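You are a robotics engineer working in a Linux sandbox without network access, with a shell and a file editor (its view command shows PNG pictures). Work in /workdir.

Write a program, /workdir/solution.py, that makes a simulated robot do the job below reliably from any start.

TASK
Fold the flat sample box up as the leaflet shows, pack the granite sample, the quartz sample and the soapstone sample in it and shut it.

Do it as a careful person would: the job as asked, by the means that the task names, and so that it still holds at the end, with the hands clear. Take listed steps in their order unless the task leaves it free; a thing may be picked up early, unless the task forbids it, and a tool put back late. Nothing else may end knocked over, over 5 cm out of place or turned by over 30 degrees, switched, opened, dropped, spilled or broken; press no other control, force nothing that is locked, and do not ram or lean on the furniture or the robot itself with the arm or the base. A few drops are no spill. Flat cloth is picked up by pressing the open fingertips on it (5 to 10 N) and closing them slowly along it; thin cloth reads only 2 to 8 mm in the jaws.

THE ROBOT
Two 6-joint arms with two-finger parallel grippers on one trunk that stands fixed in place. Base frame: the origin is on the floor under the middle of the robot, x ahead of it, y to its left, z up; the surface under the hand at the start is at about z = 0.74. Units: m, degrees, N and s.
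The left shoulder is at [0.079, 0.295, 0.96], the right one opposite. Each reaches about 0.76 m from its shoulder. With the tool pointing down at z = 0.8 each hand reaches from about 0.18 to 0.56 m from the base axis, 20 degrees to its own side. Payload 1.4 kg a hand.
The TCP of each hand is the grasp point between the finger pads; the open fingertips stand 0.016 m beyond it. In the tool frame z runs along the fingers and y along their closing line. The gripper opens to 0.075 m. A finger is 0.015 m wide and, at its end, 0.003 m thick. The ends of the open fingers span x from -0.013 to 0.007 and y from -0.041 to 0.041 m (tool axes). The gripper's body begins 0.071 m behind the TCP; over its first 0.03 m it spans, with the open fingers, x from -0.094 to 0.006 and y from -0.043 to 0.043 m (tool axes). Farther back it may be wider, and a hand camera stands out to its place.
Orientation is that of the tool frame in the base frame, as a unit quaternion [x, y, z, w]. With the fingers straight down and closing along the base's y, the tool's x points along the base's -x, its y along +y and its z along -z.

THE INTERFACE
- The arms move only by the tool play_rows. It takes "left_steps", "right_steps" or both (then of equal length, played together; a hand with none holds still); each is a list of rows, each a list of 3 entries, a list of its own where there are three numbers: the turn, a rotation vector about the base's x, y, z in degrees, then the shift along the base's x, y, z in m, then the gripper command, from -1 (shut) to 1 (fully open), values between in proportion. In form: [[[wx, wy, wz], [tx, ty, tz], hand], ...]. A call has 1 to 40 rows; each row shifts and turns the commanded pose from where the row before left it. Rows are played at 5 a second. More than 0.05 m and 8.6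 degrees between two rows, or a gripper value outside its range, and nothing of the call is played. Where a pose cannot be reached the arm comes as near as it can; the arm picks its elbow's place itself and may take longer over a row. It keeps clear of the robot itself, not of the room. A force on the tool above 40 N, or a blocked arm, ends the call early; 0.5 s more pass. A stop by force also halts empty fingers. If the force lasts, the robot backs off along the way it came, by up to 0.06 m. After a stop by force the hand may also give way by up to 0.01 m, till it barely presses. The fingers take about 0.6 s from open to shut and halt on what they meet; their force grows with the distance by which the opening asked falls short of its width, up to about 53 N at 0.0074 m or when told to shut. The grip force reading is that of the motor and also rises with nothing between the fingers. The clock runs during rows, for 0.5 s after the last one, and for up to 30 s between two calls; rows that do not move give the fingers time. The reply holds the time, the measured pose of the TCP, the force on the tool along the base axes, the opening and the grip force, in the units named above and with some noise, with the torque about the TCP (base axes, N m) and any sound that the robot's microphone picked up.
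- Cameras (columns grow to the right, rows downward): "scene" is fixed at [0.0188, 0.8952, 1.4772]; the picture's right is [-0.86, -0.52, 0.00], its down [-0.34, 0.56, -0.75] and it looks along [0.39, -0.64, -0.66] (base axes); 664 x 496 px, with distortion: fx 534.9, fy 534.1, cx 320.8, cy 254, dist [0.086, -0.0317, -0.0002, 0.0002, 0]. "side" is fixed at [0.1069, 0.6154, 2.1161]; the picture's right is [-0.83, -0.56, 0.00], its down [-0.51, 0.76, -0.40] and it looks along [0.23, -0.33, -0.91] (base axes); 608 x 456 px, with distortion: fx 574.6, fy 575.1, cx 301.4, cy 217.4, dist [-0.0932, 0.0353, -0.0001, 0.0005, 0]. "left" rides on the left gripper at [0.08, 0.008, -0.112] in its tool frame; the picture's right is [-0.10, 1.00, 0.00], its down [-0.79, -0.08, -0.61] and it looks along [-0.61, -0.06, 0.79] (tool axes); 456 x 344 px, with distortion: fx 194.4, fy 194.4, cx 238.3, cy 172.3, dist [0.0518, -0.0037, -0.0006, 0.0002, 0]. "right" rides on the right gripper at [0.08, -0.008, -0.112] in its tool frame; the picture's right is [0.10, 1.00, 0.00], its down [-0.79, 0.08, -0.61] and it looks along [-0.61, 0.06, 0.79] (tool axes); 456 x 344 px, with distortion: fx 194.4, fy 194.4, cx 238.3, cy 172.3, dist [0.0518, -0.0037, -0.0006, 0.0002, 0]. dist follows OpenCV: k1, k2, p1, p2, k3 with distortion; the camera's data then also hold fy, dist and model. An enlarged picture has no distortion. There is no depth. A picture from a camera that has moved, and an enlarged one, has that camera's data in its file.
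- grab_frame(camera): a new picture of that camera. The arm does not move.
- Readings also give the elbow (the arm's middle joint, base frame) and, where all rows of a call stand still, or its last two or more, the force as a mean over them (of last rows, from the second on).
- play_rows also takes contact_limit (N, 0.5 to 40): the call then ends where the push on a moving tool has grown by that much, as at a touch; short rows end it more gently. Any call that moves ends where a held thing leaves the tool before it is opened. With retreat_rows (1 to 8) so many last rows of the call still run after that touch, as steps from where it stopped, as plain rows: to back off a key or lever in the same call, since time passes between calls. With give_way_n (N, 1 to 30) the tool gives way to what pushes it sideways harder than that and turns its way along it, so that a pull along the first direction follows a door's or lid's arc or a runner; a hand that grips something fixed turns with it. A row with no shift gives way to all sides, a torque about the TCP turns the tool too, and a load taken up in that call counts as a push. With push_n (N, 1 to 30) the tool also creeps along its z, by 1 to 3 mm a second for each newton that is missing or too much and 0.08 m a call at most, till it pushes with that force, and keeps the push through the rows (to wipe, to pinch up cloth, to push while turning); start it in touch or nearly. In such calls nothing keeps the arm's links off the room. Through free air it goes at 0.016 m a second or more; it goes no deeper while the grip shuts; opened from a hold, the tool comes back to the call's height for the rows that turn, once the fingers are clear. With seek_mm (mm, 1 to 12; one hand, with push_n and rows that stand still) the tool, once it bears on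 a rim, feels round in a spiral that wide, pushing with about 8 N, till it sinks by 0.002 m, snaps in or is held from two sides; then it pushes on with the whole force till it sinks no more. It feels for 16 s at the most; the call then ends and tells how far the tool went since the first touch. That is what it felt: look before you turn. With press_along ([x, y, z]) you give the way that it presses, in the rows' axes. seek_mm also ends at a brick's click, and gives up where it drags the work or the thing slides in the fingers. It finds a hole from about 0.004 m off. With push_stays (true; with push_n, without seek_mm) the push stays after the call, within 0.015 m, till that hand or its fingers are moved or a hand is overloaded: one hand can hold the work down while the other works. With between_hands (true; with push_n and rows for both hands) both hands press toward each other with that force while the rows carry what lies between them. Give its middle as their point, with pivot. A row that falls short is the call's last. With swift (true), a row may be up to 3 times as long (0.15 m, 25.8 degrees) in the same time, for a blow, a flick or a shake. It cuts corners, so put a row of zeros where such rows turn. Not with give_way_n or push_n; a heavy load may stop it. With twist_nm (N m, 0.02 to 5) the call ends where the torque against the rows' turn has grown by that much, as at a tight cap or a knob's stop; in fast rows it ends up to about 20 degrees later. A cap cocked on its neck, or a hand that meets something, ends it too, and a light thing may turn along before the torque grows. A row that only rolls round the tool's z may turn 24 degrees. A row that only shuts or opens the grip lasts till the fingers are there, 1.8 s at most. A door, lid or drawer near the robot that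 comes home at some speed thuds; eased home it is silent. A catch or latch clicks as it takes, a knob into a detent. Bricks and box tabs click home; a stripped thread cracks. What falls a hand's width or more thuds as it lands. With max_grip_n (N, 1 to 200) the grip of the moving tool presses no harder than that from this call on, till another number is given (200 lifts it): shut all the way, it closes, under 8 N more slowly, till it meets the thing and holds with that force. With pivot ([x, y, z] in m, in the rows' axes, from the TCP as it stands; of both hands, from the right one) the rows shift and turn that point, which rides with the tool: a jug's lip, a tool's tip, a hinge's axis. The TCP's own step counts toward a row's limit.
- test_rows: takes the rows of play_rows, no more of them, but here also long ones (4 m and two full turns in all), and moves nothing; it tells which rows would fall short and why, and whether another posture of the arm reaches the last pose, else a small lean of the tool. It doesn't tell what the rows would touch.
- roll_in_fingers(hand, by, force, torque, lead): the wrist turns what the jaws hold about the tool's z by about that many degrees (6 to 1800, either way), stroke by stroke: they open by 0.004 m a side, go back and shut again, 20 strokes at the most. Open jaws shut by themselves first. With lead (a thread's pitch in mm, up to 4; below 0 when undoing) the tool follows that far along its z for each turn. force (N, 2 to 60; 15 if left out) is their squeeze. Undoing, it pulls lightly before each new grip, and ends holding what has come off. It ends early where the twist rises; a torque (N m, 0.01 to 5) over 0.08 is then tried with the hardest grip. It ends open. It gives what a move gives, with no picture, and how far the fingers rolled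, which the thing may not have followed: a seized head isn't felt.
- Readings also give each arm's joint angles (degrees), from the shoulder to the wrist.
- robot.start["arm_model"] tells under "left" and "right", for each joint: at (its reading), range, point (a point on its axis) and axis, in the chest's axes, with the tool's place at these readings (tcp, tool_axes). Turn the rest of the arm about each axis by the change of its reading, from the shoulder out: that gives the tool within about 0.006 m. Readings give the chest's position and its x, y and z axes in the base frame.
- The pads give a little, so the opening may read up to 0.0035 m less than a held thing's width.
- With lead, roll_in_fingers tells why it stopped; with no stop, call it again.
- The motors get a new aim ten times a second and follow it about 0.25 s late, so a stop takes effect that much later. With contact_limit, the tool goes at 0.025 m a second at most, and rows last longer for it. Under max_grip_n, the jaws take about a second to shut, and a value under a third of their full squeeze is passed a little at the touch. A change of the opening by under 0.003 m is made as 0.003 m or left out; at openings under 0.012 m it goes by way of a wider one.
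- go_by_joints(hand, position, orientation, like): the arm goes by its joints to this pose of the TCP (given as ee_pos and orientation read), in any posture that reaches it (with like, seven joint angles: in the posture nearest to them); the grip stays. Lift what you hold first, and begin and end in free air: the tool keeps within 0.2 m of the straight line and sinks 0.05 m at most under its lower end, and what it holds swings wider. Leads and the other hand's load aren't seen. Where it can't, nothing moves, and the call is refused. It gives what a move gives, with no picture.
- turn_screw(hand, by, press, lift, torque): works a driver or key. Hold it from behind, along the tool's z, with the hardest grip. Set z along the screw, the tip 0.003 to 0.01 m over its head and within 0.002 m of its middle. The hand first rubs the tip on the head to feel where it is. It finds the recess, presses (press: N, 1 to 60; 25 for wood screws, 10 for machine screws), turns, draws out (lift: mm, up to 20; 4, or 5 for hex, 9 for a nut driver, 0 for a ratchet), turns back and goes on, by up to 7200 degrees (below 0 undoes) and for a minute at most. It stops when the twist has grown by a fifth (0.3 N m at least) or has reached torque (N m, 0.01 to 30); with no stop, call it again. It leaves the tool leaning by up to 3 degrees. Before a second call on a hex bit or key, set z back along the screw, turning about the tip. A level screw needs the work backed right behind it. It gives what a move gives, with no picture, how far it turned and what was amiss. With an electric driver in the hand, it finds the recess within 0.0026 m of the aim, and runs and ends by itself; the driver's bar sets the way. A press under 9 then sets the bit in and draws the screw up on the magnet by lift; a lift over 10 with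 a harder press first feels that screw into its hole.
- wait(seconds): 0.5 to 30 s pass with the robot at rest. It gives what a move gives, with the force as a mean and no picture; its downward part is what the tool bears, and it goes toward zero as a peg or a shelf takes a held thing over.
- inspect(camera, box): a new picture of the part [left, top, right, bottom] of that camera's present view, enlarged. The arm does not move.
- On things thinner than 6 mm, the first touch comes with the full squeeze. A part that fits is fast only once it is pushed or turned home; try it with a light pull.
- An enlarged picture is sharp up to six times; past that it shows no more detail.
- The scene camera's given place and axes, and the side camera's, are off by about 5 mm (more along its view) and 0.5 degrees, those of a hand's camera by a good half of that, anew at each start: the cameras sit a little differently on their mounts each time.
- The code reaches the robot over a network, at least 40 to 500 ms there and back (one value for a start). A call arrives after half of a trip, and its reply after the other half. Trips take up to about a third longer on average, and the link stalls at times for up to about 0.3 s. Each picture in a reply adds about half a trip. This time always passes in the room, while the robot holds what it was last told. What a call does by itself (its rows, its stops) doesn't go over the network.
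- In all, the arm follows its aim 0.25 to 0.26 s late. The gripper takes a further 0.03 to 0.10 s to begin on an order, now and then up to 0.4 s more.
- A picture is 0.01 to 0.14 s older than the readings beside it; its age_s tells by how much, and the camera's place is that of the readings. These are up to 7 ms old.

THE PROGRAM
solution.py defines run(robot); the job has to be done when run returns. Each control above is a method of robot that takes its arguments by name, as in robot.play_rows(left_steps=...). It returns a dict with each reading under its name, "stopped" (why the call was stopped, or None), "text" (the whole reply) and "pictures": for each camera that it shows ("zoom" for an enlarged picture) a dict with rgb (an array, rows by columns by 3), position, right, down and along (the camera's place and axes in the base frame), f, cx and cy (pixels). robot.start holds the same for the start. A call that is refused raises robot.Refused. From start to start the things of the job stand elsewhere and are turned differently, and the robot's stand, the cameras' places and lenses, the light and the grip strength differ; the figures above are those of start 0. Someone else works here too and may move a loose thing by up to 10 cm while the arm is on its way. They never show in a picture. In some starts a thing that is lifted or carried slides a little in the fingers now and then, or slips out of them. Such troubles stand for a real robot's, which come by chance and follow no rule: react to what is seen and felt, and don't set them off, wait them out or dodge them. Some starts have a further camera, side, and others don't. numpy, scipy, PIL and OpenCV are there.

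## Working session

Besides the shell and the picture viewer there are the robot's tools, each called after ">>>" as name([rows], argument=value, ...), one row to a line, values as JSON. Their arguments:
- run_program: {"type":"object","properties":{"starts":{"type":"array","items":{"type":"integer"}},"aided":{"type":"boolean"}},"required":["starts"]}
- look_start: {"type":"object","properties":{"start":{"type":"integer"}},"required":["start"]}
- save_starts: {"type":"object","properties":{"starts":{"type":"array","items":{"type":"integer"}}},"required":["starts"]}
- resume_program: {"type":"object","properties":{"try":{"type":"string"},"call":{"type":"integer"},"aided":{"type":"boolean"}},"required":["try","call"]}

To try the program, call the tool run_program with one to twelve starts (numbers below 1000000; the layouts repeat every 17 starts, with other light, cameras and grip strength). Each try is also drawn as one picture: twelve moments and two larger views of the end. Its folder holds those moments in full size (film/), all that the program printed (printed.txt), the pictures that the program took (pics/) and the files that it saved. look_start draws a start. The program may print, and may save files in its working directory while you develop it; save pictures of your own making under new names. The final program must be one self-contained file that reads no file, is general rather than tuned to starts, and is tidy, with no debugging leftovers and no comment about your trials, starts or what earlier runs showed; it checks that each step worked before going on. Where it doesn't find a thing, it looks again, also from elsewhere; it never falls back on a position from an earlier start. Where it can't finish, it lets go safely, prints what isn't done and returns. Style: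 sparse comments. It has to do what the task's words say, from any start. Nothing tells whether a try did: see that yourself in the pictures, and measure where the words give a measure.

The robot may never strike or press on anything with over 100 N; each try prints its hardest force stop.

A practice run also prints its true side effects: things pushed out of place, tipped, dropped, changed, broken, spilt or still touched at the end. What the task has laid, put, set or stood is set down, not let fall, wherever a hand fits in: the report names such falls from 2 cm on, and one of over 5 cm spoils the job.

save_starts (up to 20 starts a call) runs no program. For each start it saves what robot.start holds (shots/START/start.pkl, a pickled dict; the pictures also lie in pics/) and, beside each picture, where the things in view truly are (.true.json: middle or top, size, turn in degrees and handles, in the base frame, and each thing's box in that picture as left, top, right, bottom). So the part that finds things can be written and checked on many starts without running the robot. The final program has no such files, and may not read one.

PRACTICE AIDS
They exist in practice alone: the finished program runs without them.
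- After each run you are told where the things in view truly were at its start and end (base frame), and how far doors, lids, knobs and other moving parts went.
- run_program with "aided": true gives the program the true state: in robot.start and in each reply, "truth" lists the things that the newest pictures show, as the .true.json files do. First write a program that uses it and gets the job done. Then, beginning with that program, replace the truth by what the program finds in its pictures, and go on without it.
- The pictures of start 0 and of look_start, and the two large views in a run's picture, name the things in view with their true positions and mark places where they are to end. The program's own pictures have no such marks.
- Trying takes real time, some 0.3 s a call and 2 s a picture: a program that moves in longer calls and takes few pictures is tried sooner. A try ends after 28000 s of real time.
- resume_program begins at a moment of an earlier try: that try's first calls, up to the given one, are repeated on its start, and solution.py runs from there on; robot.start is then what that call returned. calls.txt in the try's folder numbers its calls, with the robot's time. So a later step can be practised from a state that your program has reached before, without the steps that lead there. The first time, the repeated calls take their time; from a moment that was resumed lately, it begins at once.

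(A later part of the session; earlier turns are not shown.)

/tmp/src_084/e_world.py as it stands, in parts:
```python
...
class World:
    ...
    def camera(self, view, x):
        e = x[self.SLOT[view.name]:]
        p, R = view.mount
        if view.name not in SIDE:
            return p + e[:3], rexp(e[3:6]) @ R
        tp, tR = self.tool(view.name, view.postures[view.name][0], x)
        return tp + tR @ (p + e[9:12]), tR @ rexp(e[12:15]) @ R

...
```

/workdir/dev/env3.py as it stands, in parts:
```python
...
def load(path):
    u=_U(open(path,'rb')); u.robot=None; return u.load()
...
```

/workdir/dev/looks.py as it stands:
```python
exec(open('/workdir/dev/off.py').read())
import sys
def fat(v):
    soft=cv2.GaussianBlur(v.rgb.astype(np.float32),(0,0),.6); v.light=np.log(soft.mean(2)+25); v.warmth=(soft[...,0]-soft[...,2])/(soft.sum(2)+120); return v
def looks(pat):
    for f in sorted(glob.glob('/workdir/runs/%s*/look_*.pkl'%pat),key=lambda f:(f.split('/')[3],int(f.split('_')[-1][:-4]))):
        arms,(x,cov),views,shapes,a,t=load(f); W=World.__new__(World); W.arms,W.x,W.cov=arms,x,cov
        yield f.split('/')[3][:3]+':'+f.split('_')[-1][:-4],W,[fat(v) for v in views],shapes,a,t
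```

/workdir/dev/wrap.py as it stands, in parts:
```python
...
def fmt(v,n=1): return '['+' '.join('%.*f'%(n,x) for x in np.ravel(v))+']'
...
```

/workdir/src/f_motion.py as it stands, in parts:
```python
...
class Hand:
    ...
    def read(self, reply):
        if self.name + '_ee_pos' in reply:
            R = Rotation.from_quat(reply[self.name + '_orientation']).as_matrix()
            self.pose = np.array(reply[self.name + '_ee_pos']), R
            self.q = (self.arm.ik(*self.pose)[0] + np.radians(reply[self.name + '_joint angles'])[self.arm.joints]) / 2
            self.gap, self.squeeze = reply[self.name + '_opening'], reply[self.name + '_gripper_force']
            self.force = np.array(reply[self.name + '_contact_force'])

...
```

```bash
cd /workdir; ./lg 090 220; ./lg 091 220
```

```text
#### 090_start4
resumed 084_start4 120
bench [0.371 0.354 -188.000] 0.65 cost 0.27 
drag left ('left', 0, 0, -1) 18 18 [0.042 -0.089 79.751]
   relax #121 left [-0.6 2.0 -2.8 4.8 -2.8 1.5]
ears {'left front ear': -12, 'left back ear': 12, 'right front ear': 0, 'right back ear': 12} 0.88
pin [367.6 90.4 747.1] [0.29 0.51 -0.81] [-0.87 0.50 0.00]
   @ above #135 true [374 357] 171.0 est [371 358] -189.3 l tip [171 577 272] F [3 2 1] r tip [365 90 15] F [1 1 2] r lag 8mm 1deg q[-0 1 0 -1 -0 -0]
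   @ pinned #137 true [374 357] 171.0 est [371 358] -189.3 l tip [171 577 272] F [2 2 0] r tip [368 92 12] F [-1 -2 24] r lag 143mm 24deg q[0 8 4 12 1 -0]
   @ waited #139 true [374 357] 171.0 est [371 358] -189.3 l tip [170 577 272] F [1 2 2] r tip [367 92 12] F [-2 -2 26] r lag 143mm 24deg q[0 8 4 12 2 -0]
   relax #140 left [0.5 -1.1 2.7 -3.5 0.8 1.3]
  look #141 le 0.39 [-32 -13 1] -14/-15 sc 7 8 [-16] 
   settle #143 g [21.7 -3.6 20.9]
   @ settle #144 true [377 357] 170.0 est [342 344] -187.5 l tip [502 429 39] F [-2 -2 9] r tip [367 92 13] F [-4 -2 24] r lag 143mm 24deg q[0 8 4 12 1 -1]
TROUBLE the left hand has come down on something
   at #144 left=47 lfe=-5 lbe=-5 right=76
end left=47 lfe=-5 lbe=-5 right=76
#### 091_start6
resumed 084_start6 182
ears {'left front ear': 0, 'left back ear': 12, 'right front ear': 0, 'right back ear': 12} 0.86
   relax #183 left [0.5 -1.5 -2.1 4.1 3.9 -0.4]
pin [415.6 46.1 747.2] [0.45 0.38 -0.81] [-0.64 0.77 -0.00]
   @ above #187 true [404 316] -177.0 est [397 312] -177.7 l tip [196 536 251] F [1 0 0] r tip [413 46 14] F [-1 -1 2] r lag 8mm 0deg q[0 1 0 -1 0 -0]
   @ pinned #189 true [404 316] -177.0 est [397 312] -177.7 l tip [196 536 251] F [1 1 0] r tip [415 45 11] F [-3 -4 25] r lag 131mm 22deg q[0 8 3 11 -0 0]
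   @ waited #191 true [404 316] -177.0 est [397 312] -177.7 l tip [196 536 251] F [2 1 1] r tip [415 45 11] F [-3 -4 26] r lag 131mm 22deg q[0 8 3 11 -0 0]
   relax #192 left [0.7 0.9 -3.3 2.9 2.3 0.2]
   @ settle #197 true [404 316] -177.0 est [397 312] -176.9 l tip [508 428 17] F [-8 -3 1] r tip [415 45 11] F [-3 -3 25] r lag 131mm 22deg q[0 8 3 11 -0 0]
   @ stroke #201 true [402 316] -177.0 est [397 312] -176.9 l tip [483 370 17] F [-3 0 0] r tip [416 47 13] F [-4 -4 25] r lag 131mm 22deg q[0 8 4 10 0 0]
  ear 154 #201 tip [-89 -53 17] gap 19.7 sq 0 F [3 -1 -0] 155 87 84
  released #203 tip [-83 -89 16] gap 41.6 sq 0 F [5 2 -0] 89 80 84
   relax #207 left [0.5 -1.1 3.6 -2.6 -0.4 -0.8]
   settle #210 g [-4.2 2.9 -13.1]
   @ settle #214 true [402 316] -177.0 est [398 311] -176.6 l tip [520 205 20] F [6 -1 -1] r tip [417 48 14] F [-3 -4 25] r lag 127mm 21deg q[0 8 4 9 -0 0]
   @ stroke #218 true [402 316] -177.0 est [398 311] -176.6 l tip [493 260 21] F [-3 -2 -0] r tip [416 46 13] F [-3 -4 25] r lag 129mm 21deg q[0 8 4 10 -0 0]
  ear 154 #218 tip [-91 56 21] gap 19.7 sq 1 F [3 2 -0] 152 84 84
  released #220 tip [-81 89 16] gap 40.8 sq 0 F [3 -1 1] 89 80 84
   relax #224 left [1.6 -1.2 -2.7 4.4 1.7 1.6]
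   settle #227 g [-9.0 -3.2 -8.0]
   @ settle #231 true [402 316] -177.0 est [394 312] -176.7 l tip [267 412 18] F [2 1 -1] r tip [417 46 13] F [-3 -3 25] r lag 132mm 22deg q[-0 8 4 10 1 0]
   @ stroke #235 true [415 313] -179.0 est [394 312] -176.7 l tip [315 339 21] F [5 2 -3] r tip [418 44 13] F [-1 -6 25] r lag 127mm 21deg q[1 8 4 9 -4 -0]
  ear 154 #235 tip [77 -32 21] gap 19.7 sq 0 F [-5 -1 -3] 167 79 80
  released #237 tip [85 -89 20] gap 41.6 sq 0 F [1 1 1] 97 79 79
   relax #241 left [-1.4 0.2 -1.1 1.7 -1.5 -2.4]
  look #242 le 0.50 [-12 -4 1] -4/-5 sc 9 9 [0] 
   settle #244 g [-9.6 3.1 -8.9]
   @ settle #248 true [415 313] -179.0 est [403 309] -178.4 l tip [285 196 18] F [3 -1 -1] r tip [417 45 13] F [-1 -4 25] r lag 128mm 22deg q[0 8 4 10 -2 -1]
   @ stroke #252 true [415 313] -179.0 est [403 309] -178.4 l tip [318 256 20] F [2 -2 0] r tip [417 45 12] F [-3 -3 24] r lag 132mm 22deg q[0 8 4 10 -1 -1]
  ear 154 #252 tip [87 51 20] gap 19.7 sq 0 F [-2 2 0] 157 79 82
  released #254 tip [86 94 18] gap 41.6 sq 0 F [2 -2 2] 90 79 80
   relax #258 left [1.3 -0.4 -2.2 1.3 1.0 2.0]
== checkpoint 2 fold the ears in (196s) call 261 t 555.5 | top=1 inner=1 left=79 lfe=89 lbe=87 right=80 rfe=96 rbe=90
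end top=1 inner=1 left=79 lfe=89 lbe=87 right=80 rfe=96 rbe=90
```

```bash
cd /workdir && ls runs/090_start4/pics | tail -12 | tr '\n' ' '; ls runs/090_start4/*.pkl; cat > /tmp/t3.py <<'E'
exec(open('/workdir/dev/looks.py').read())
for tag,W,views,shapes,a,t in looks('090_start4'):
    v=views[0]; q,g=v.postures['left']; print(tag,'q',fmt(np.degrees(q)))
    print('x left',fmt(np.degrees(W.x[:6]),2),fmt(W.x[6:12]*1000),fmt(np.degrees(W.x[12:15]),2))
    sd=np.sqrt(np.diag(W.cov)); print('sd',fmt(np.degrees(sd[:6]),2),fmt(sd[6:12]*1000),'box',fmt(sd[42:44]*1000),fmt(np.degrees(sd[47])))
    p,R=W.camera(v,W.x); print('mine',fmt(p*1000),fmt(R[:,2],3))
    p,R=W.camera(v,W.x*0); print('mine0',fmt(p*1000),fmt(R[:,2],3))
for f in sorted(glob.glob('/workdir/runs/090_start4/pics/*left.json'))[-2:]:
    j=json.load(open(f)); print(f,j)
E
OMP_NUM_THREADS=1 python3 /tmp/t3.py
```

```text
160_right.json 160_right.png 162_zoom.json 162_zoom.png 164_zoom.json 164_zoom.png 167_zoom.json 167_zoom.png 169_left.json 169_left.png 172_zoom.json 172_zoom.png runs/090_start4/look_141.pkl
090:141 q [-16.1 64.1 44.1 79.3 101.1 59.8]
x left [-0.18 -2.13 1.91 -9.82 -0.68 3.30] [-35.0 7.5 7.3 -3.9 1.0 4.6] [0.00 0.04 -0.10]
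sd [0.26 0.16 0.28 0.26 0.15 0.29] [3.2 3.6 1.0 0.4 0.7 0.5] box [4.9 4.7] [1.3]
mine [481.8 345.8 919.6] [0.161 0.726 -0.669]
mine0 [490.1 329.1 918.8] [0.078 0.689 -0.721]
/workdir/runs/090_start4/pics/154_left.json {'position': [0.5241, 0.4089, 0.9401], 'right': [0.9127, -0.3478, -0.2144], 'down': [-0.1465, -0.7684, 0.623], 'along': [-0.3815, -0.5371, -0.7523], 'f': 194.4, 'cx': 238.3, 'cy': 172.3, 'fy': 194.4, 'dist': [0.0518, -0.0037, -0.0006, 0.0002, 0], 'model': 'radial', 'age_s': 0.087}
/workdir/runs/090_start4/pics/169_left.json {'position': [0.4968, 0.3294, 0.932], 'right': [-0.9304, 0.329, 0.1616], 'down': [0.3434, 0.6287, 0.6977], 'along': [0.1279, 0.7046, -0.698], 'f': 194.4, 'cx': 238.3, 'cy': 172.3, 'fy': 194.4, 'dist': [0.0518, -0.0037, -0.0006, 0.0002, 0], 'model': 'radial', 'age_s': 0.109}
```

```bash
cd /workdir && wc -l src/*.py dev/*.py && cat src/a_geom.py src/b_arm.py src/c_card.py
```

```text
    78 src/a_geom.py
   135 src/b_arm.py
   136 src/c_card.py
   108 src/d_vision.py
   236 src/e_world.py
   110 src/e_z_room.py
   201 src/f_motion.py
    77 src/g_plan.py
   190 src/h_work.py
   178 src/i_ways.py
   382 src/j_fold.py
   336 src/k_job.py
    47 dev/crease.py
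    50 dev/curl.py
     4 dev/ed.py
    10 dev/env.py
    21 dev/env2.py
     6 dev/env3.py
    62 dev/fold.py
    16 dev/front.py
     8 dev/front2.py
    60 dev/har.py
    16 dev/lib0.py
    80 dev/lib1.py
    31 dev/lib2.py
    97 dev/lib3.py
    28 dev/lib4.py
     8 dev/looks.py
    30 dev/off.py
    22 dev/pack0.py
    12 dev/sheet.py
    24 dev/show.py
    60 dev/shut.py
    68 dev/study.py
    23 dev/study2.py
   161 dev/tools.py
    76 dev/wrap.py
  3187 total
"""Fold the flat sample box, pack the three stone samples and shut it."""
import copy
import itertools
import re

import cv2
import numpy as np
from scipy import ndimage
from scipy.sparse import csgraph, csr_matrix
from scipy.spatial.distance import cdist
from scipy.spatial.transform import Rotation

X, Y, Z = np.eye(3)
TABLE = 0.74
SIDE = {'left': -1, 'right': 1}
OTHER = {'left': 'right', 'right': 'left'}


class Trouble(Exception):
    pass


def unit(v):
    v = np.asarray(v, float)
    return v / np.linalg.norm(v, axis=-1, keepdims=True)


def norm(v):
    return np.linalg.norm(v, axis=-1)


def sin(deg):
    return np.sin(np.radians(deg))


def cos(deg):
    return np.cos(np.radians(deg))


def wrap(deg, period=360):
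    return (deg + period / 2) % period - period / 2


def rexp(v):
    x, y, z = v
    a = max(np.sqrt(x * x + y * y + z * z), 1e-9)
    K = np.array([[0, -z, y], [z, 0, -x], [-y, x, 0]]) / a
    return np.eye(3) + np.sin(a) * K + (1 - np.cos(a)) * K @ K


def rlog(R):
    return Rotation.from_matrix(R).as_rotvec()


def rot(axis, deg):
    return rexp(unit(axis) * np.radians(deg))


def frame(z, y):
    z = unit(z)
    y = unit(y - z * (y @ z))
    return np.c_[np.cross(y, z), y, z]


def grid(*axes):
    return np.array(list(itertools.product(*axes)), float)


def inside(poly, P):
    a, b = poly, np.roll(poly, -1, 0)
    x, y = P[:, :1], P[:, 1:2]
    cut = a[:, 0] + (b[:, 0] - a[:, 0]) * (y - a[:, 1]) / (b[:, 1] - a[:, 1] + 1e-12)
    return (((a[:, 1] > y) != (b[:, 1] > y)) & (x < cut)).sum(1) % 2 == 1


DOWN = frame(-Z, Y)


# ---------------------------------------------------------------- arm model

SERVO = np.array([80., 80., 80., 10., 10., 10.])                # N m / rad
GEAR = np.radians([.12, .12, .12, .5, .5, .5])                  # rad / N m, unseen by the motors
PLAY = np.radians([.2, .04, .02, .05, .1, .05])
FRICTION = np.radians([.25, .78, .55, .43, .42, .41])
TIP = 0.016


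def hand_blocks(opening):
    """Convex blocks of the gripper in the tool frame, eight corners each."""
    def block(*levels):
        return np.vstack([grid(xs, ys, [z]) for z, xs, ys in levels]) / 1000
    g = opening * 500
    blocks = []
    for s in (1, -1):
        end = (16, (-7, 7), (s * g, s * (g + 3)))
        waist = (-12, (-30, 7), (s * g, s * (g + 7)))
        root = (-58, (-80, 7), (s * g, s * (g + 23)))
        rack = [(z, (-95, 7), (s * (g - 42), s * (g + 24))) for z in (-58, -72)]
        blocks += [block(end, waist), block(waist, root), block(*rack)]
    blocks.append(block(*[(z, (-94, 7), (-48, 48)) for z in (-71, -90)]))
    blocks.append(block(*[(z, (-74, -14), (-30, 30)) for z in (-90, -195)]))
    blocks.append(block((-102, (-14, 90), (-22, 22)), (-142, (-14, 112), (-22, 22))))
    return blocks


def finger_distance(Q, opening):
    """Rough distance of points in the tool frame from the fingers."""
    x, y, z = Q.T
    width, thickness = (np.interp(z, (-.058, -.012, TIP), size) for size in ((.08, .03, .007), (.023, .007, .003)))
    y = abs(y) - opening / 2
    return np.max([z - TIP, -.06 - z, x - .007, .7 * (-x - width), y - thickness, -y], 0)


def cloud(blocks, spacing=.03):
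    points = []
    for b in blocks:
        sizes = [norm(b[4] - b[0]), norm(b[6] - b[4]), norm(b[5] - b[4])]
        w = grid(*[np.linspace(0, 1, int(s / spacing) + 2) for s in sizes])
        w = w[((w == 0) | (w == 1)).any(1)]
        points.append(np.where(grid(*[(0, 1)] * 3)[None], w[:, None], 1 - w[:, None]).prod(2) @ b)
    return np.vstack(points)


SHUT_CLOUD = cloud(hand_blocks(0))
CLOUD_SPREAD = (cloud(hand_blocks(.05)) - SHUT_CLOUD) / .05


class Arm:
    """Base turn, three pitch joints, wrist yaw and roll."""
    HOME = np.radians([0, 0, 90, 0, 90, 0])

    def __init__(self, start, hand):
        model = start['arm_model'][hand]
        self.joints = [i for i, a in enumerate(model['axis']) if norm(a) > .5]
        chest, origin = np.array(start['chest axes']).T, np.array(start['chest position'])
        self.limits = np.radians(model['range'])[self.joints]
        self.zero = np.radians(model['at'])[self.joints]
        self.points = np.array(model['point'])[self.joints] @ chest.T + origin
        self.axes = unit(np.array(model['axis'])[self.joints]) @ chest.T
        self.p0, self.R0 = chest @ model['tcp'] + origin, chest @ np.array(model['tool_axes']).T
        p, R, P, A = self.chain(self.HOME)
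        p[1] = P[:, 1] = P[0, 1]
        self.zero, self.p0, self.R0, self.points, self.axes = self.HOME, p, np.round(R), P, np.round(A)
        self.wrist = self.R0.T @ (np.array([P[4, 0], P[0, 1], P[3, 2]]) - p)
        fore = P[3] - P[2]
        self.lengths = P[2, 2] - P[1, 2], norm(fore), P[4, 0] - P[3, 0]
        self.kink = np.arctan2(fore[2], fore[0])

    def chain(self, q):
        R, t, P, A = np.eye(3), np.zeros(3), [], []
        for p, a, d in zip(self.points, self.axes, q - self.zero):
            P.append(R @ p + t)
            A.append(R @ a)
            Q = rexp(a * d)
            t, R = R @ (p - Q @ p) + t, R @ Q
        return R @ self.p0 + t, R @ self.R0, np.array(P), np.array(A)

    def fk(self, q):
        return self.chain(q)[:2]

    def ik(self, p, R):
        """Joint angles and the margin (degrees) to the nearest limit, negative when out of reach."""
        l1, l2, l3 = self.lengths
        W, z = p + R @ self.wrist, R[:, 2]
        d = W - self.points[0]
        r = unit([d[0], d[1], 0])
        yaw = np.arcsin(np.clip(z[1] * r[0] - z[0] * r[1], -1, 1))
        pitch = (np.arctan2(-z[2], z @ r) + np.pi / 2) % (2 * np.pi) - np.pi / 2
        a = d @ r - (self.points[1, 0] - self.points[0, 0]) - l3 * np.cos(pitch)
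        b = W[2] - self.points[1, 2] + l3 * np.sin(pitch)
        c = (a * a + b * b - l1 * l1 - l2 * l2) / (2 * l1 * l2)
        elbow = np.arccos(np.clip(c, -1, 1))
        q2 = np.arctan2(a, b) - np.arctan2(l2 * np.sin(elbow), l1 + l2 * np.cos(elbow))
        q3 = elbow + self.kink
        n = r * np.sin(pitch) + Z * np.cos(pitch)
        roll = np.arctan2(n @ R[:, 1], -n @ R[:, 0])
        q = np.array([np.arctan2(r[1], r[0]) * self.axes[0, 2], q2, q3, pitch - q2 - q3 + np.pi / 2,
                      np.pi / 2 + yaw * self.axes[4, 2], roll * self.axes[5, 0]])
        return q, self.margin(q) if c < 1 else min(self.margin(q), 100 * (.92 - c))

    def margin(self, q):
        return np.degrees(min((q - self.limits[:, 0]).min(), (self.limits[:, 1] - q).min(), (q[2] - self.kink - .25) / 2))

    def torque(self, q, pushes):
        """Joint torques for forces that the tool puts on the world, each at a point of the tool."""
        p, R, P, A = self.chain(q)
        return sum(((np.cross(p + R @ at - P, force) * A).sum(1) for at, force in pushes), np.zeros(6))

    def sag(self, q):
        p, R, P, A = self.chain(q)
        W = p + R @ self.wrist
        centres = np.array([P[0], (P[1] + P[2]) / 2, (P[2] + P[3]) / 2, (P[3] + P[4]) / 2, W, W + R @ [.01, 0, .07]])
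        weights = np.array([0, 6, 10, 4.5, 4, 7.5])
        moments = np.cumsum((centres * weights[:, None])[::-1], 0)[::-1] - P * np.cumsum(weights[::-1])[::-1, None]
        return GEAR * (moments[:, 0] * A[:, 1] - moments[:, 1] * A[:, 0])

    def link_blocks(self, q):
        p, R, P, A = self.chain(q)
        W = p + R @ self.wrist
        blocks = []
        for a, b, across, r in ((P[1], P[2], A[1], .045), (P[2], P[3], A[1], .042), (P[3], P[4], A[1], .036),
                                (W, W + A[4] * .09, A[1], .034)):
            e = frame(b - a, across)
            blocks.append(np.vstack([c + grid((-r, r), (-r, r), [0]) @ e.T for c in (a, b)]))
        return blocks

    def link_balls(self, q):
        p, R, P, A = self.chain(q)
        W, base = p + R @ self.wrist, np.r_[P[0, :2], .9]
        links = ((base, P[1], .06, 2), (P[1], P[2], .05, 6), (P[2], P[3], .045, 6), (P[3], P[4], .04, 3),
                 (W, W + A[4] * .07, .038, 3))
        return (np.vstack([np.linspace(a, b, n) for a, b, _, n in links]),
                np.concatenate([np.full(n, r) for _, _, r, n in links]))
# ---------------------------------------------------------------- the blank
# Box frame: u to the right, v toward the lid, origin under the middle of the floor panel.

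THICK = 0.003


def cut_pattern():
    def both(half):
        return half + [(-u, v) for u, v in half[::-1]]
    panels = {
        'floor': ('', (0, 0), (1, 0), both([(96.2, -81.5), (96.2, 81.5)])),
        'front': ('floor', (0, -81.5), (-1, 0), both([(97.7, -125.3), (97.7, -87), (96.2, -81.5)])),
        'top': ('front', (0, -125.3), (-1, 0), both([(93.5, -131.3), (93.5, -125.3)])),
        'inner': ('top', (0, -131.3), (-1, 0),
                  both([(35.5, -173), (38.6, -176), (68.2, -176), (71.3, -173), (90.3, -173), (93.5, -131.3)])),
        'back': ('floor', (0, 81.5), (1, 0), both([(96.2, 81.5), (96.2, 125)])),
        'lid': ('back', (0, 125), (1, 0), both([(92.4, 125), (92.4, 277)])),
        'flap': ('lid', (0, 277), (1, 0), both([(87.3, 277), (75, 311)]))}
    for name, s in SIDE.items():
        for part, parent, pivot, axis, outline in (
                ('', 'floor', (96.2, 0), (0, -s), [(96.2, -78.6), (139, -78.6), (139, 78.6), (96.2, 78.6)]),
                (' front ear', name, (118.5, -78.6), (-1, 0),
                 [(100, -134.3), (127, -134.3), (137, -115), (137, -78.6), (100, -78.6)]),
                (' back ear', name, (118.5, 78.6), (1, 0),
                 [(99.8, 78.6), (137, 78.6), (137, 108), (127, 127.7), (99.8, 127.7)]),
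                (' wing', 'lid', (92.4, 205), (0, -s),
                 [(92.4, 130.8), (99.5, 132.3), (105, 135.9), (112, 143.3), (119.4, 154.5), (126.4, 168),
                  (126.4, 256), (92.4, 270)])):
            panels[name + part] = parent, (s * pivot[0], pivot[1]), axis, [(s * u, v) for u, v in outline][::s]
    names = list(panels)
    parent, pivot, axis, outline = zip(*panels.values())
    return (names, [names.index(p) if p else -1 for p in parent], np.c_[np.array(pivot) / 1000, np.zeros(len(names))],
            np.c_[np.array(axis), np.zeros(len(names))], [np.array(o) / 1000 for o in outline])


NAMES, PARENT, PIVOT, AXIS, OUTLINE = cut_pattern()
PANEL = {name: i for i, name in enumerate(NAMES)}
SLOTS = [np.array([(s * 34.5, -78), (s * 34.5, -73), (s * 71.7, -73), (s * 71.7, -78)][::s]) / 1000 for s in (1, -1)]
LOW, HIGH = (np.array([np.r_[end(o, 0), 0] for o in OUTLINE]) for end in (np.min, np.max))
CARRIED_BY = np.eye(len(NAMES))
for _i in range(1, len(NAMES)):
    CARRIED_BY[_i] += CARRIED_BY[PARENT[_i]]


def rim_pieces(length=.011):
    """Short pieces of all panel borders: panel, middle, outward normal, half length, hinge (0 for a cut edge)."""
    pieces = []
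    for i, outline in enumerate(OUTLINE):
        for poly in [outline] + (SLOTS if i == 0 else []):
            for a, b in zip(poly, np.roll(poly, -1, 0)):
                span = norm(b - a)
                n, t = round(span / length), (b - a) / span
                for k in range(n):
                    p, out = a + (b - a) * (k + .5) / n, np.array([t[1], -t[0]])
                    mates = [max(i, j) for j in range(len(NAMES)) if (PARENT[j] == i or PARENT[i] == j)
                             and inside(OUTLINE[j], (p + out * .0005)[None])[0]]
                    pieces.append((i, np.r_[p, 0], np.r_[out, 0], .4 * span / n, max(mates, default=0)))
    return [np.array(column) for column in zip(*pieces)]


def face_points(spacing=.028, inset=.005):
    """Points spread over the panels: panel and place."""
    points = []
    for i, outline in enumerate(OUTLINE):
        spans = zip(LOW[i, :2] + inset, HIGH[i, :2] - inset)
        P = grid(*[np.linspace(a, b, round((b - a) / spacing) + 1) for a, b in spans], [0])
        points += [(i, p) for p in P[inside(outline, P)]]
    return [np.array(column) for column in zip(*points)]


RIM_PANEL, RIM_POINT, RIM_NORMAL, RIM_HALF, RIM_HINGE = rim_pieces()
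FACE_PANEL, FACE_POINT = face_points()


class Box:
    """The card in one state: position (3), tilt (2), yaw and the fold angles, in radians."""

    def __init__(self, state):
        self.state = np.array(state)
        self.p, self.yaw = self.state[:3], np.degrees(state[5])
        self.R = rexp([state[3], state[4], 0]) @ rexp(Z * state[5])
        self.u, self.v, self.up = self.R.T
        self.angle = dict(zip(NAMES[1:], np.degrees(state[6:])))
        Rs, ts = [self.R], [self.p + self.up * THICK / 2]
        for i in range(1, len(NAMES)):
            R, Q = Rs[PARENT[i]], rexp(AXIS[i] * state[5 + i])
            Rs.append(R @ Q)
            ts.append(ts[PARENT[i]] + R @ (PIVOT[i] - Q @ PIVOT[i]))
        self.Rs, self.ts = np.array(Rs), np.array(ts)
        self.pivots = np.einsum('nij,nj->ni', self.Rs, PIVOT) + self.ts
        self.axes = np.einsum('nij,nj->ni', self.Rs, AXIS)

    def at(self, u, v, z=0.):
        return self.p + self.R @ [u, v, z]

    def on(self, name, u, v, z=0.):
        """A point of the flat pattern as its panel now stands."""
        return self.Rs[PANEL[name]] @ [u, v, z] + self.ts[PANEL[name]]

    def hinge(self, name):
        """Middle and axis of a crease, and the way its panel points when flat."""
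        i = PANEL[name]
        return self.pivots[i], self.axes[i], np.cross(self.Rs[PARENT[i]][:, 2], self.axes[i])

    def folded(self, angles):
        state = self.state.copy()
        for name, deg in angles.items():
            state[5 + PANEL[name]] = np.radians(deg)
        return Box(state)

    def placed(self, p, yaw):
        return Box(np.r_[p[:2], self.state[2:5], np.radians(yaw), self.state[6:]])

    def faces(self):
        return np.einsum('nij,nj->ni', self.Rs[FACE_PANEL], FACE_POINT) + self.ts[FACE_PANEL]

    def rim(self):
        return np.einsum('nij,nj->ni', self.Rs[RIM_PANEL], RIM_POINT) + self.ts[RIM_PANEL]

    def depth(self, eye, rays):
        """Distance along unit rays to the first panel that they meet."""
        nearest = np.full(len(rays), np.inf)
        for R, t, outline in zip(self.Rs, self.ts, OUTLINE):
            e, d = (eye - t) @ R, rays @ R
            s = (np.sign(e[2]) * THICK / 2 - e[2]) / (d[:, 2] + 1e-12)
            flat = e[:2] + d[:, :2] * s[:, None]
            k = np.flatnonzero((s > 0) & (s < nearest) & (flat > outline.min(0)).all(1) & (flat < outline.max(0)).all(1))
            k = k[inside(outline, flat[k])]
            nearest[k] = s[k]
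        return nearest

    def distance(self, P):
        """Distances from the points to the card."""
        Q = (P - self.ts[:, None]) @ self.Rs
        beside = np.maximum(np.maximum(LOW[:, None] - Q, Q - HIGH[:, None]), 0)
        return np.sqrt((beside ** 2).sum(2).min(0)) - THICK / 2
```

```bash
cd /workdir && cat src/d_vision.py src/e_world.py
```

```text
# ---------------------------------------------------------------- pictures

class View:
    """An undistorted picture with its pinhole camera."""

    def __init__(self, picture):
        self.f, self.centre = picture['f'], np.array([picture['cx'], picture['cy']])
        self.p = np.array(picture['position'], float)
        self.R = Rotation.from_matrix(np.c_[picture['right'], picture['down'], picture['along']]).as_matrix()
        rgb = np.ascontiguousarray(picture['rgb'][..., :3])
        self.size = np.array(rgb.shape[1::-1])
        self.blind = np.zeros(rgb.shape[:2], np.uint8)
        if picture.get('dist') is not None:
            K = np.array([[self.f, 0, self.centre[0]], [0, self.f, self.centre[1]], [0, 0, 1]])
            lens = K.copy()
            lens[1, 1] = picture.get('fy', self.f)
            maps = cv2.initUndistortRectifyMap(lens, np.array(picture['dist']), None, K, tuple(self.size), cv2.CV_32FC1)
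            rgb = cv2.remap(rgb, *maps, cv2.INTER_CUBIC, borderMode=cv2.BORDER_REPLICATE)
            self.blind = cv2.remap(self.blind, *maps, cv2.INTER_NEAREST, borderValue=1)
        self.rgb = rgb
        soft = cv2.GaussianBlur(rgb.astype(np.float32), (0, 0), .6)
        self.light = np.log(soft.mean(2) + 25)
        self.warmth = (soft[..., 0] - soft[..., 2]) / (soft.sum(2) + 120)
        self.table = np.zeros(3)

    def colours(self, blur):
        """Brightness, redness and greenness, relative to the table's."""
        tone = np.log(cv2.GaussianBlur(self.rgb.astype(np.float32), (0, 0), blur) + 25)
        return (tone @ np.array([[1 / 3, 1, -.5], [1 / 3, 0, 1], [1 / 3, -1, -.5]]) - self.table).astype(np.float32)

    def cardness(self):
        return np.clip((self.colours(1)[..., 1] - .17) / .05, -1, 1) * (self.blind == 0)

    def stoneness(self):
        colours = self.colours(.8)
        return np.clip(np.minimum((.28 - colours[..., 1]) / .1, (off_table(colours) - .9) / .6), 0, 1)

    def read(self, image, P):
        """An image's values at points in space; zero where they are not in view."""
        values = self.sample(image, self.project(P))
        return (values.T * self.sees(P).T).T

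    def project(self, P):
        Q = (P - self.p) @ self.R
        return Q[..., :2] / np.maximum(Q[..., 2:], .01) * self.f + self.centre

    def rays(self, uv):
        return unit(np.c_[(uv - self.centre) / self.f, np.ones(len(uv))]) @ self.R.T

    def sample(self, image, uv):
        count = uv.size // 2
        flat = np.resize(uv.astype(np.float32), (count // 1000 + 1, 1000, 2))
        values = cv2.remap(image, flat, None, cv2.INTER_LINEAR, borderMode=cv2.BORDER_REPLICATE)
        return values.reshape(-1, *image.shape[2:])[:count].reshape(uv.shape[:-1] + image.shape[2:])

    def sees(self, P):
        uv = self.project(P)
        ok = ((P - self.p) @ self.R[:, 2] > .03) & (uv > 3).all(-1) & (uv < self.size - 4).all(-1)
        i = np.clip(uv, 0, self.size - 1).astype(int)
        return ok & (self.blind[i[..., 1], i[..., 0]] == 0)

    def cover(self, blocks, pad):
        for block in blocks:
            depth = (block - self.p) @ self.R[:, 2]
            if depth.max() > .02:
                hull = cv2.convexHull(np.clip(self.project(block), -9000, 9000).astype(np.int32))
                cv2.fillConvexPoly(self.blind, hull, 1)
                cv2.polylines(self.blind, [hull], True, 1, int(2 * pad * self.f / max(depth.mean(), .1)) + 1)

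    def across(self, P, along, outward):
        """Picture normals of edges, and how a shift of their points shows along those."""
        uv = self.project(P)
        t = unit(self.project(P + along * 1e-4) - uv + 1e-9)
        n = np.c_[t[:, 1], -t[:, 0]]
        Q = (P - self.p) @ self.R
        gain = np.c_[n, -(n * Q[:, :2]).sum(1) / Q[:, 2]] @ self.R.T * (self.f / Q[:, 2:])
        flip = np.where((gain * outward).sum(1) < 0, -1, 1)[:, None]
        return uv, n * flip, gain * flip


def off_table(colours):
    """Below 1 for the table's colour, in light or shade."""
    light, red, green = np.moveaxis(colours, -1, 0)
    return np.sqrt((red / .05) ** 2 + (green / .022) ** 2 + (np.maximum(np.maximum(light - .07, -.8 - light), 0) / .08) ** 2)


def peaks(response, offsets, reach):
    """Best peak of each row near offset zero: its place and strength."""
    j = (response[:, 1:-1] * np.exp(-.5 * (offsets[1:-1] / reach[:, None]) ** 2)).argmax(1) + 1
    i = np.arange(len(j))
    a, b, c = response[i, j - 1], response[i, j], response[i, j + 1]
    fine = np.clip((a - c) / np.minimum(a - 2 * b + c, -1e-6), -1, 1) / 2
    return offsets[j] + fine * (offsets[1] - offsets[0]), b


def finger_outline(hand, opening):
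    """Silhouette of the gripper as its own camera sees it: points, directions, outward normals."""
    g, k = opening * 500, -SIDE[hand]
    lines = [((-.45, -k * 22, -71.5), (-.45, -k * 6, -71.5), (0, 0, 1))]
    for s in (1, -1):
        lines += [((-14.75, s * g, 4), (-37.1, s * g, -30), (-1, 0, 1)),
                  ((7, s * (g + 1.44), 12), (7, s * (g + 4.86), -6), (0, s, 0)),
                  ((7, s * (g + 7.77), -18), (7, s * (g + 17.84), -42), (0, s, 0)),
                  ((4.25, s * (g + 1.2), 16), (4.25, s * (g + 1.8), 16), (0, 0, 1))]
    a, b, n = np.repeat(np.array(lines), 5, 0).transpose(1, 0, 2)
    return (a + (b - a) * np.tile(np.linspace(0, 1, 5), len(lines))[:, None]) / 1000, unit(b - a), n


# ---------------------------------------------------------------- estimation

class World:
    """Kalman estimate of the arms' and cameras' errors together with the state of the box."""
    SLOT = {'left': 0, 'right': 15, 'scene': 30, 'side': 36}
    BOX = 42
    JITTER = np.r_[[.0008] * 3, np.radians([.2] * 3)]

    def __init__(self, arms, postures):
        self.arms = arms
        self.x = np.zeros(self.BOX + 5 + len(NAMES))
        arm = np.r_[np.radians([.7, 1, 1.3, 3, 1.8, 1.8]), [.006] * 3, [.0035] * 3, np.radians([.3] * 3)]
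        fixed = np.r_[[.007] * 3, np.radians([.5] * 3)]
        root = np.diag(np.r_[arm, arm, fixed, fixed, np.full(5 + len(NAMES), 1e-4)])
        for hand, q in postures.items():
            k = self.SLOT[hand]
            p, _, P, A = arms[hand].chain(q)
            root[k + 6:k + 9, k:k + 6] = -np.cross(A, p - P).T * arm[:6]
        self.cov = root @ root.T
        self.x[self.BOX + 2] = TABLE

    @property
    def box(self):
        return Box(self.x[self.BOX:])

    def loosen(self, index, sigma, value=None):
        i = self.BOX + index
        if value is not None:
            self.x[i] = value
            self.cov[i, :] = self.cov[:, i] = 0
        self.cov[i, i] += sigma ** 2

    def disturb(self, shift=.006, yaw=3.):
        for i, sigma in ((0, shift), (1, shift), (5, np.radians(yaw))):
            self.loosen(i, sigma)

    def expect(self, name, deg, sigma):
        self.loosen(5 + PANEL[name], np.radians(sigma), np.radians(deg))

    def put(self, p, yaw, shift=.01, turn=3.):
        for i, (value, sigma) in enumerate(zip([p[0], p[1], TABLE, 0, 0, np.radians(yaw)],
                                               [shift, shift, 1e-4, 1e-4, 1e-4, np.radians(turn)])):
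            self.loosen(i, sigma, value)

    def tool(self, hand, q, x=None):
        """True pose of the tool, from joint angles that already allow for sag and play."""
        e = (self.x if x is None else x)[self.SLOT[hand]:]
        p, R = self.arms[hand].fk(q + e[:6])
        return p + e[6:9], R

    def joints(self, hand, p, R):
        e = self.x[self.SLOT[hand]:]
        q, margin = self.arms[hand].ik(p - e[6:9], R)
        return q - e[:6], min(margin, self.arms[hand].margin(q - e[:6]))

    def camera(self, view, x):
        e = x[self.SLOT[view.name]:]
        p, R = view.mount
        if view.name not in SIDE:
            return p + e[:3], rexp(e[3:6]) @ R
        tp, tR = self.tool(view.name, view.postures[view.name][0], x)
        return tp + tR @ (p + e[9:12]), tR @ rexp(e[12:15]) @ R

    def aim(self, view):
        """Give the view its estimated camera pose and mask the arms out."""
        view.p, view.R = self.camera(view, self.x)
        for hand, (q, opening) in view.postures.items():
            p, R = self.tool(hand, q)
            own = hand == view.name
            view.cover([b @ R.T + p for b in hand_blocks(opening)[:7 if own else 9]], .003 if own else .008)
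            if not own:
                view.cover(self.arms[hand].link_blocks(q), .012)
        return view

    def sensitivity(self, view):
        G = np.zeros((6, len(self.x)))
        p, R = self.camera(view, self.x)
        k = self.SLOT[view.name]
        for i in range(k, k + (15 if view.name in SIDE else 6)):
            x = self.x.copy()
            x[i] += 1e-5
            p1, R1 = self.camera(view, x)
            G[:, i] = np.r_[p1 - p, rlog(R1 @ R.T)] / 1e-5
        return G

    def fit_mount(self, view, opening):
        """Find the hand camera on its mount from the outline of the fingers in a mean picture."""
        P, along, out = finger_outline(view.name, opening)
        k = slice(self.SLOT[view.name] + 9, self.SLOT[view.name] + 15)
        prior, e = np.linalg.inv(self.cov[k, k]), self.x[k].copy()
        for reach in (14, 10, 6, 3, 2):
            view.p, view.R = view.mount[0] + e[:3], rexp(e[3:]) @ view.mount[1]
            uv, n, gain = view.across(P, along, out)
            s = np.arange(-reach - 1, reach + 1.1, .5)
            f = np.exp(view.sample(view.light, uv[:, None] + s[:, None] * n[:, None]))
            off, strength = peaks(f[:, 4:] - f[:, :-4], s[2:-2], np.full(len(P), 2. * reach))
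            J, d = -np.c_[gain, np.cross(P - view.p, gain)], np.zeros(6)
            for scale in (reach, reach / 2, reach / 3, reach / 3):
                w = (strength > 12) / (1 + ((off - J @ d) / scale) ** 2) ** 2 / 4
                info = J.T @ (J * w[:, None])
                d = np.linalg.solve(info + prior, J.T @ (w * off) - prior @ (e - self.x[k]))
            e += d
        if w.mean() > .1:
            self.x[k], self.cov[k, k] = e, np.linalg.inv(info + prior)

    def fit(self, views, stages=(2.5, 1.6, .9, .45, .2, .05)):
        """Pull the estimate onto the card's edges in the views; tells the share of edges found."""
        n = len(self.x)
        cov = np.zeros((n + 6 * len(views),) * 2)
        cov[:n, :n] = self.cov
        cov[n:, n:] = np.diag(np.concatenate([self.JITTER ** 2 * (1 if v.name in SIDE else .01) for v in views]))
        start = np.r_[self.x, np.zeros(6 * len(views))]
        prior, y = np.linalg.inv(cov), start.copy()
        gains = [self.sensitivity(v) for v in views]
        for stage in stages:
            box, rows = Box(y[self.BOX:n]), []
            for k, (view, G) in enumerate(zip(views, gains)):
                jitter = slice(n + 6 * k, n + 6 * k + 6)
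                p, R = self.camera(view, y)
                view.p, view.R = p + y[jitter][:3], rexp(y[jitter][3:]) @ R
                edges = Edges(view, box)
                J = np.zeros((len(edges.P), len(y)))
                J[:, :n], J[:, jitter] = edges.by_camera @ G, edges.by_camera
                J[:, self.BOX:n] = edges.by_box
                reach = stage * np.sqrt(((J @ cov) * J).sum(1)) + 2.5 * edges.sigma
                rows.append((J, reach, edges.sigma, *edges.search(reach)))
            J, reach, sigma, off, found = (np.concatenate(c) for c in zip(*rows))
            d = np.zeros(len(y))
            for share in (.8, .5, .3, .2, .2):
                w = found / (1 + ((off - J @ d) / np.maximum(share * reach, 1.5 * sigma)) ** 2) ** 2
                info = J.T @ (J * (w / (4 * sigma ** 2))[:, None])
                d = np.linalg.solve(info + prior, J.T @ (w * off / (4 * sigma ** 2)) - prior @ (y - start))
            y += d
        self.x, self.cov = y[:n], np.linalg.inv(info + prior)[:n, :n]
        self.cov = (self.cov + self.cov.T) / 2
        return (w > .4).sum() / max(len(w), 1)

    def trial(self, views, shapes, pose=None):
        """What a fit would give, begun from a pose and from the best of the shapes: share, state and covariance."""
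        trials, shape = [], {}
        for _ in range(2):
            other = copy.copy(self)
            other.x, other.cov = self.x.copy(), self.cov.copy()
            if pose:
                other.put(*pose)
            for name, deg in shape.items():
                other.expect(name, deg, 5)
            trials.append((other.fit(views), other.x, other.cov))
            if shape or not shapes:
                break
            scores = rate_shapes(views, other.box, [{name: other.box.angle[name] for name in shapes[0]}] + shapes)
            self.scores = scores[0], scores[1:].max(), shapes[scores[1:].argmax()]  #dbg
            if scores.max() < scores[0] + 7:
                break
            shape = shapes[scores.argmax() - 1]
        for view in views:
            view.p, view.R = self.camera(view, self.x)
        return trials[-1]

    def near(self, views, p, yaw):
        steps = np.arange(-.03, .031, .005)
        return find_card(views, self.box, p + grid(steps, steps, [0]), yaw + np.arange(-9, 10, 3))

    def accept(self, views, trial):
        """Take a fit over if the views bear it out."""
        self.share = trial[0]  #dbg
        if trial[0] > .3:
            self.x, self.cov = trial[1:]
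            for view in views:
                view.p, view.R = self.camera(view, self.x)
        return trial[0] > .3

    def update(self, views, shapes=()):
        best = self.trial(views, shapes)
        if best[0] < .47:
            other = self.trial(views, shapes, self.near(views, self.box.p, self.box.yaw))
            best = other if other[0] > best[0] + .07 else best
        return self.accept(views, best)


class Edges:
    """The pieces of the card's rim that a view should show."""

    def __init__(self, view, box):
        R = box.Rs[RIM_PANEL]
        P, out = box.rim(), np.einsum('nij,nj->ni', R, RIM_NORMAL)
        ray = unit(P - view.p)
        face = R[:, :, 2] * -np.sign((R[:, :, 2] * ray).sum(1))[:, None]
        P = P + face * THICK / 2
        along = np.cross(out, face)
        ok = view.sees(P) & ((RIM_HINGE == 0) | (abs(box.state[5 + RIM_HINGE]) > .5)) & (abs((along * ray).sum(1)) < .95)
        ok[ok] = box.depth(view.p, unit(P[ok] - view.p)) > norm(P[ok] - view.p) - .004
        self.view, self.index = view, np.flatnonzero(ok)
        self.P, out, face, along = P[ok], out[ok], face[ok], along[ok]
        self.uv, self.n, gain = view.across(self.P, along, out)
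        self.half = view.project(self.P + along * RIM_HALF[ok, None]) - self.uv
        self.cut = np.maximum(-(gain * face).sum(1) * THICK, 0) * (RIM_HINGE[ok] == 0)
        scale = norm(gain)
        self.free = np.isinf(box.depth(view.p, view.rays(self.uv + self.n * (self.cut + .0035 * scale)[:, None])))
        self.sigma = np.hypot(.35, scale * np.where(RIM_HINGE[ok] == 0, .0005, .001))
        self.by_camera = -np.c_[gain, np.cross(self.P - view.p, gain)]
        turns = (np.cross(self.P[:, None] - box.pivots, gain[:, None]) * box.axes).sum(2) * CARRIED_BY[RIM_PANEL[ok]]
        self.by_box = np.c_[gain, np.cross(self.P - box.p, gain), turns[:, 1:]]

    def response(self, span):
        s = np.arange(-span - 1.5, span + 1.6, .5)
        uv = (self.uv[:, None, None] + s[:, None, None] * self.n[:, None, None]
              + np.linspace(-1, 1, 4)[:, None] * self.half[:, None, None])
        warmth, light = (self.view.sample(image, uv).mean(2) for image in (self.view.warmth, self.view.light))
        clear = self.view.sample(self.view.blind, uv[:, 3:-3, 0]) == 0
        dw, dl = warmth[:, :-6] - warmth[:, 6:], light[:, :-6] - light[:, 6:]
        inner = np.where(self.cut[:, None] > 1, dl, abs(dl)) / .12
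        step = np.interp(light[:, :-6] + light[:, 6:], 2 * np.log([245, 268]), (.04, .016))     # glare flattens colours
        return s[3:-3], np.where(self.free[:, None], dw / step, inner) * clear

    def search(self, reach):
        if not len(reach):
            return reach, reach
        offsets, response = self.response(np.ceil(min(reach.max(), 80)))
        off, strength = peaks(response * (abs(offsets) < reach[:, None] + 1), offsets, reach)
        return off, (strength > 1) * 1.


def rate_shapes(views, box, shapes):
    """How well each set of fold angles explains the edges and the card's colour in the views."""
    moving = CARRIED_BY[:, [PANEL[name] for name in shapes[0]]].any(1)
    boxes, scores = [box.folded(shape) for shape in shapes], np.zeros(len(shapes))
    P = np.vstack([b.faces()[moving[FACE_PANEL]] for b in boxes])
    P = P[np.unique(np.round(P / .008), axis=0, return_index=True)[1]]
    for view in views:
        card, rays = view.read(view.cardness(), P), unit(P - view.p)
        for i, b in enumerate(boxes):
            edges = Edges(view, b)
            found = edges.search(2.5 * edges.sigma)[1][moving[RIM_PANEL[edges.index]]]
            scores[i] += (found - .4).sum() + .5 * (card * np.isfinite(b.depth(view.p, rays))).sum() * moving[RIM_PANEL].sum() / len(P)
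    return scores
```

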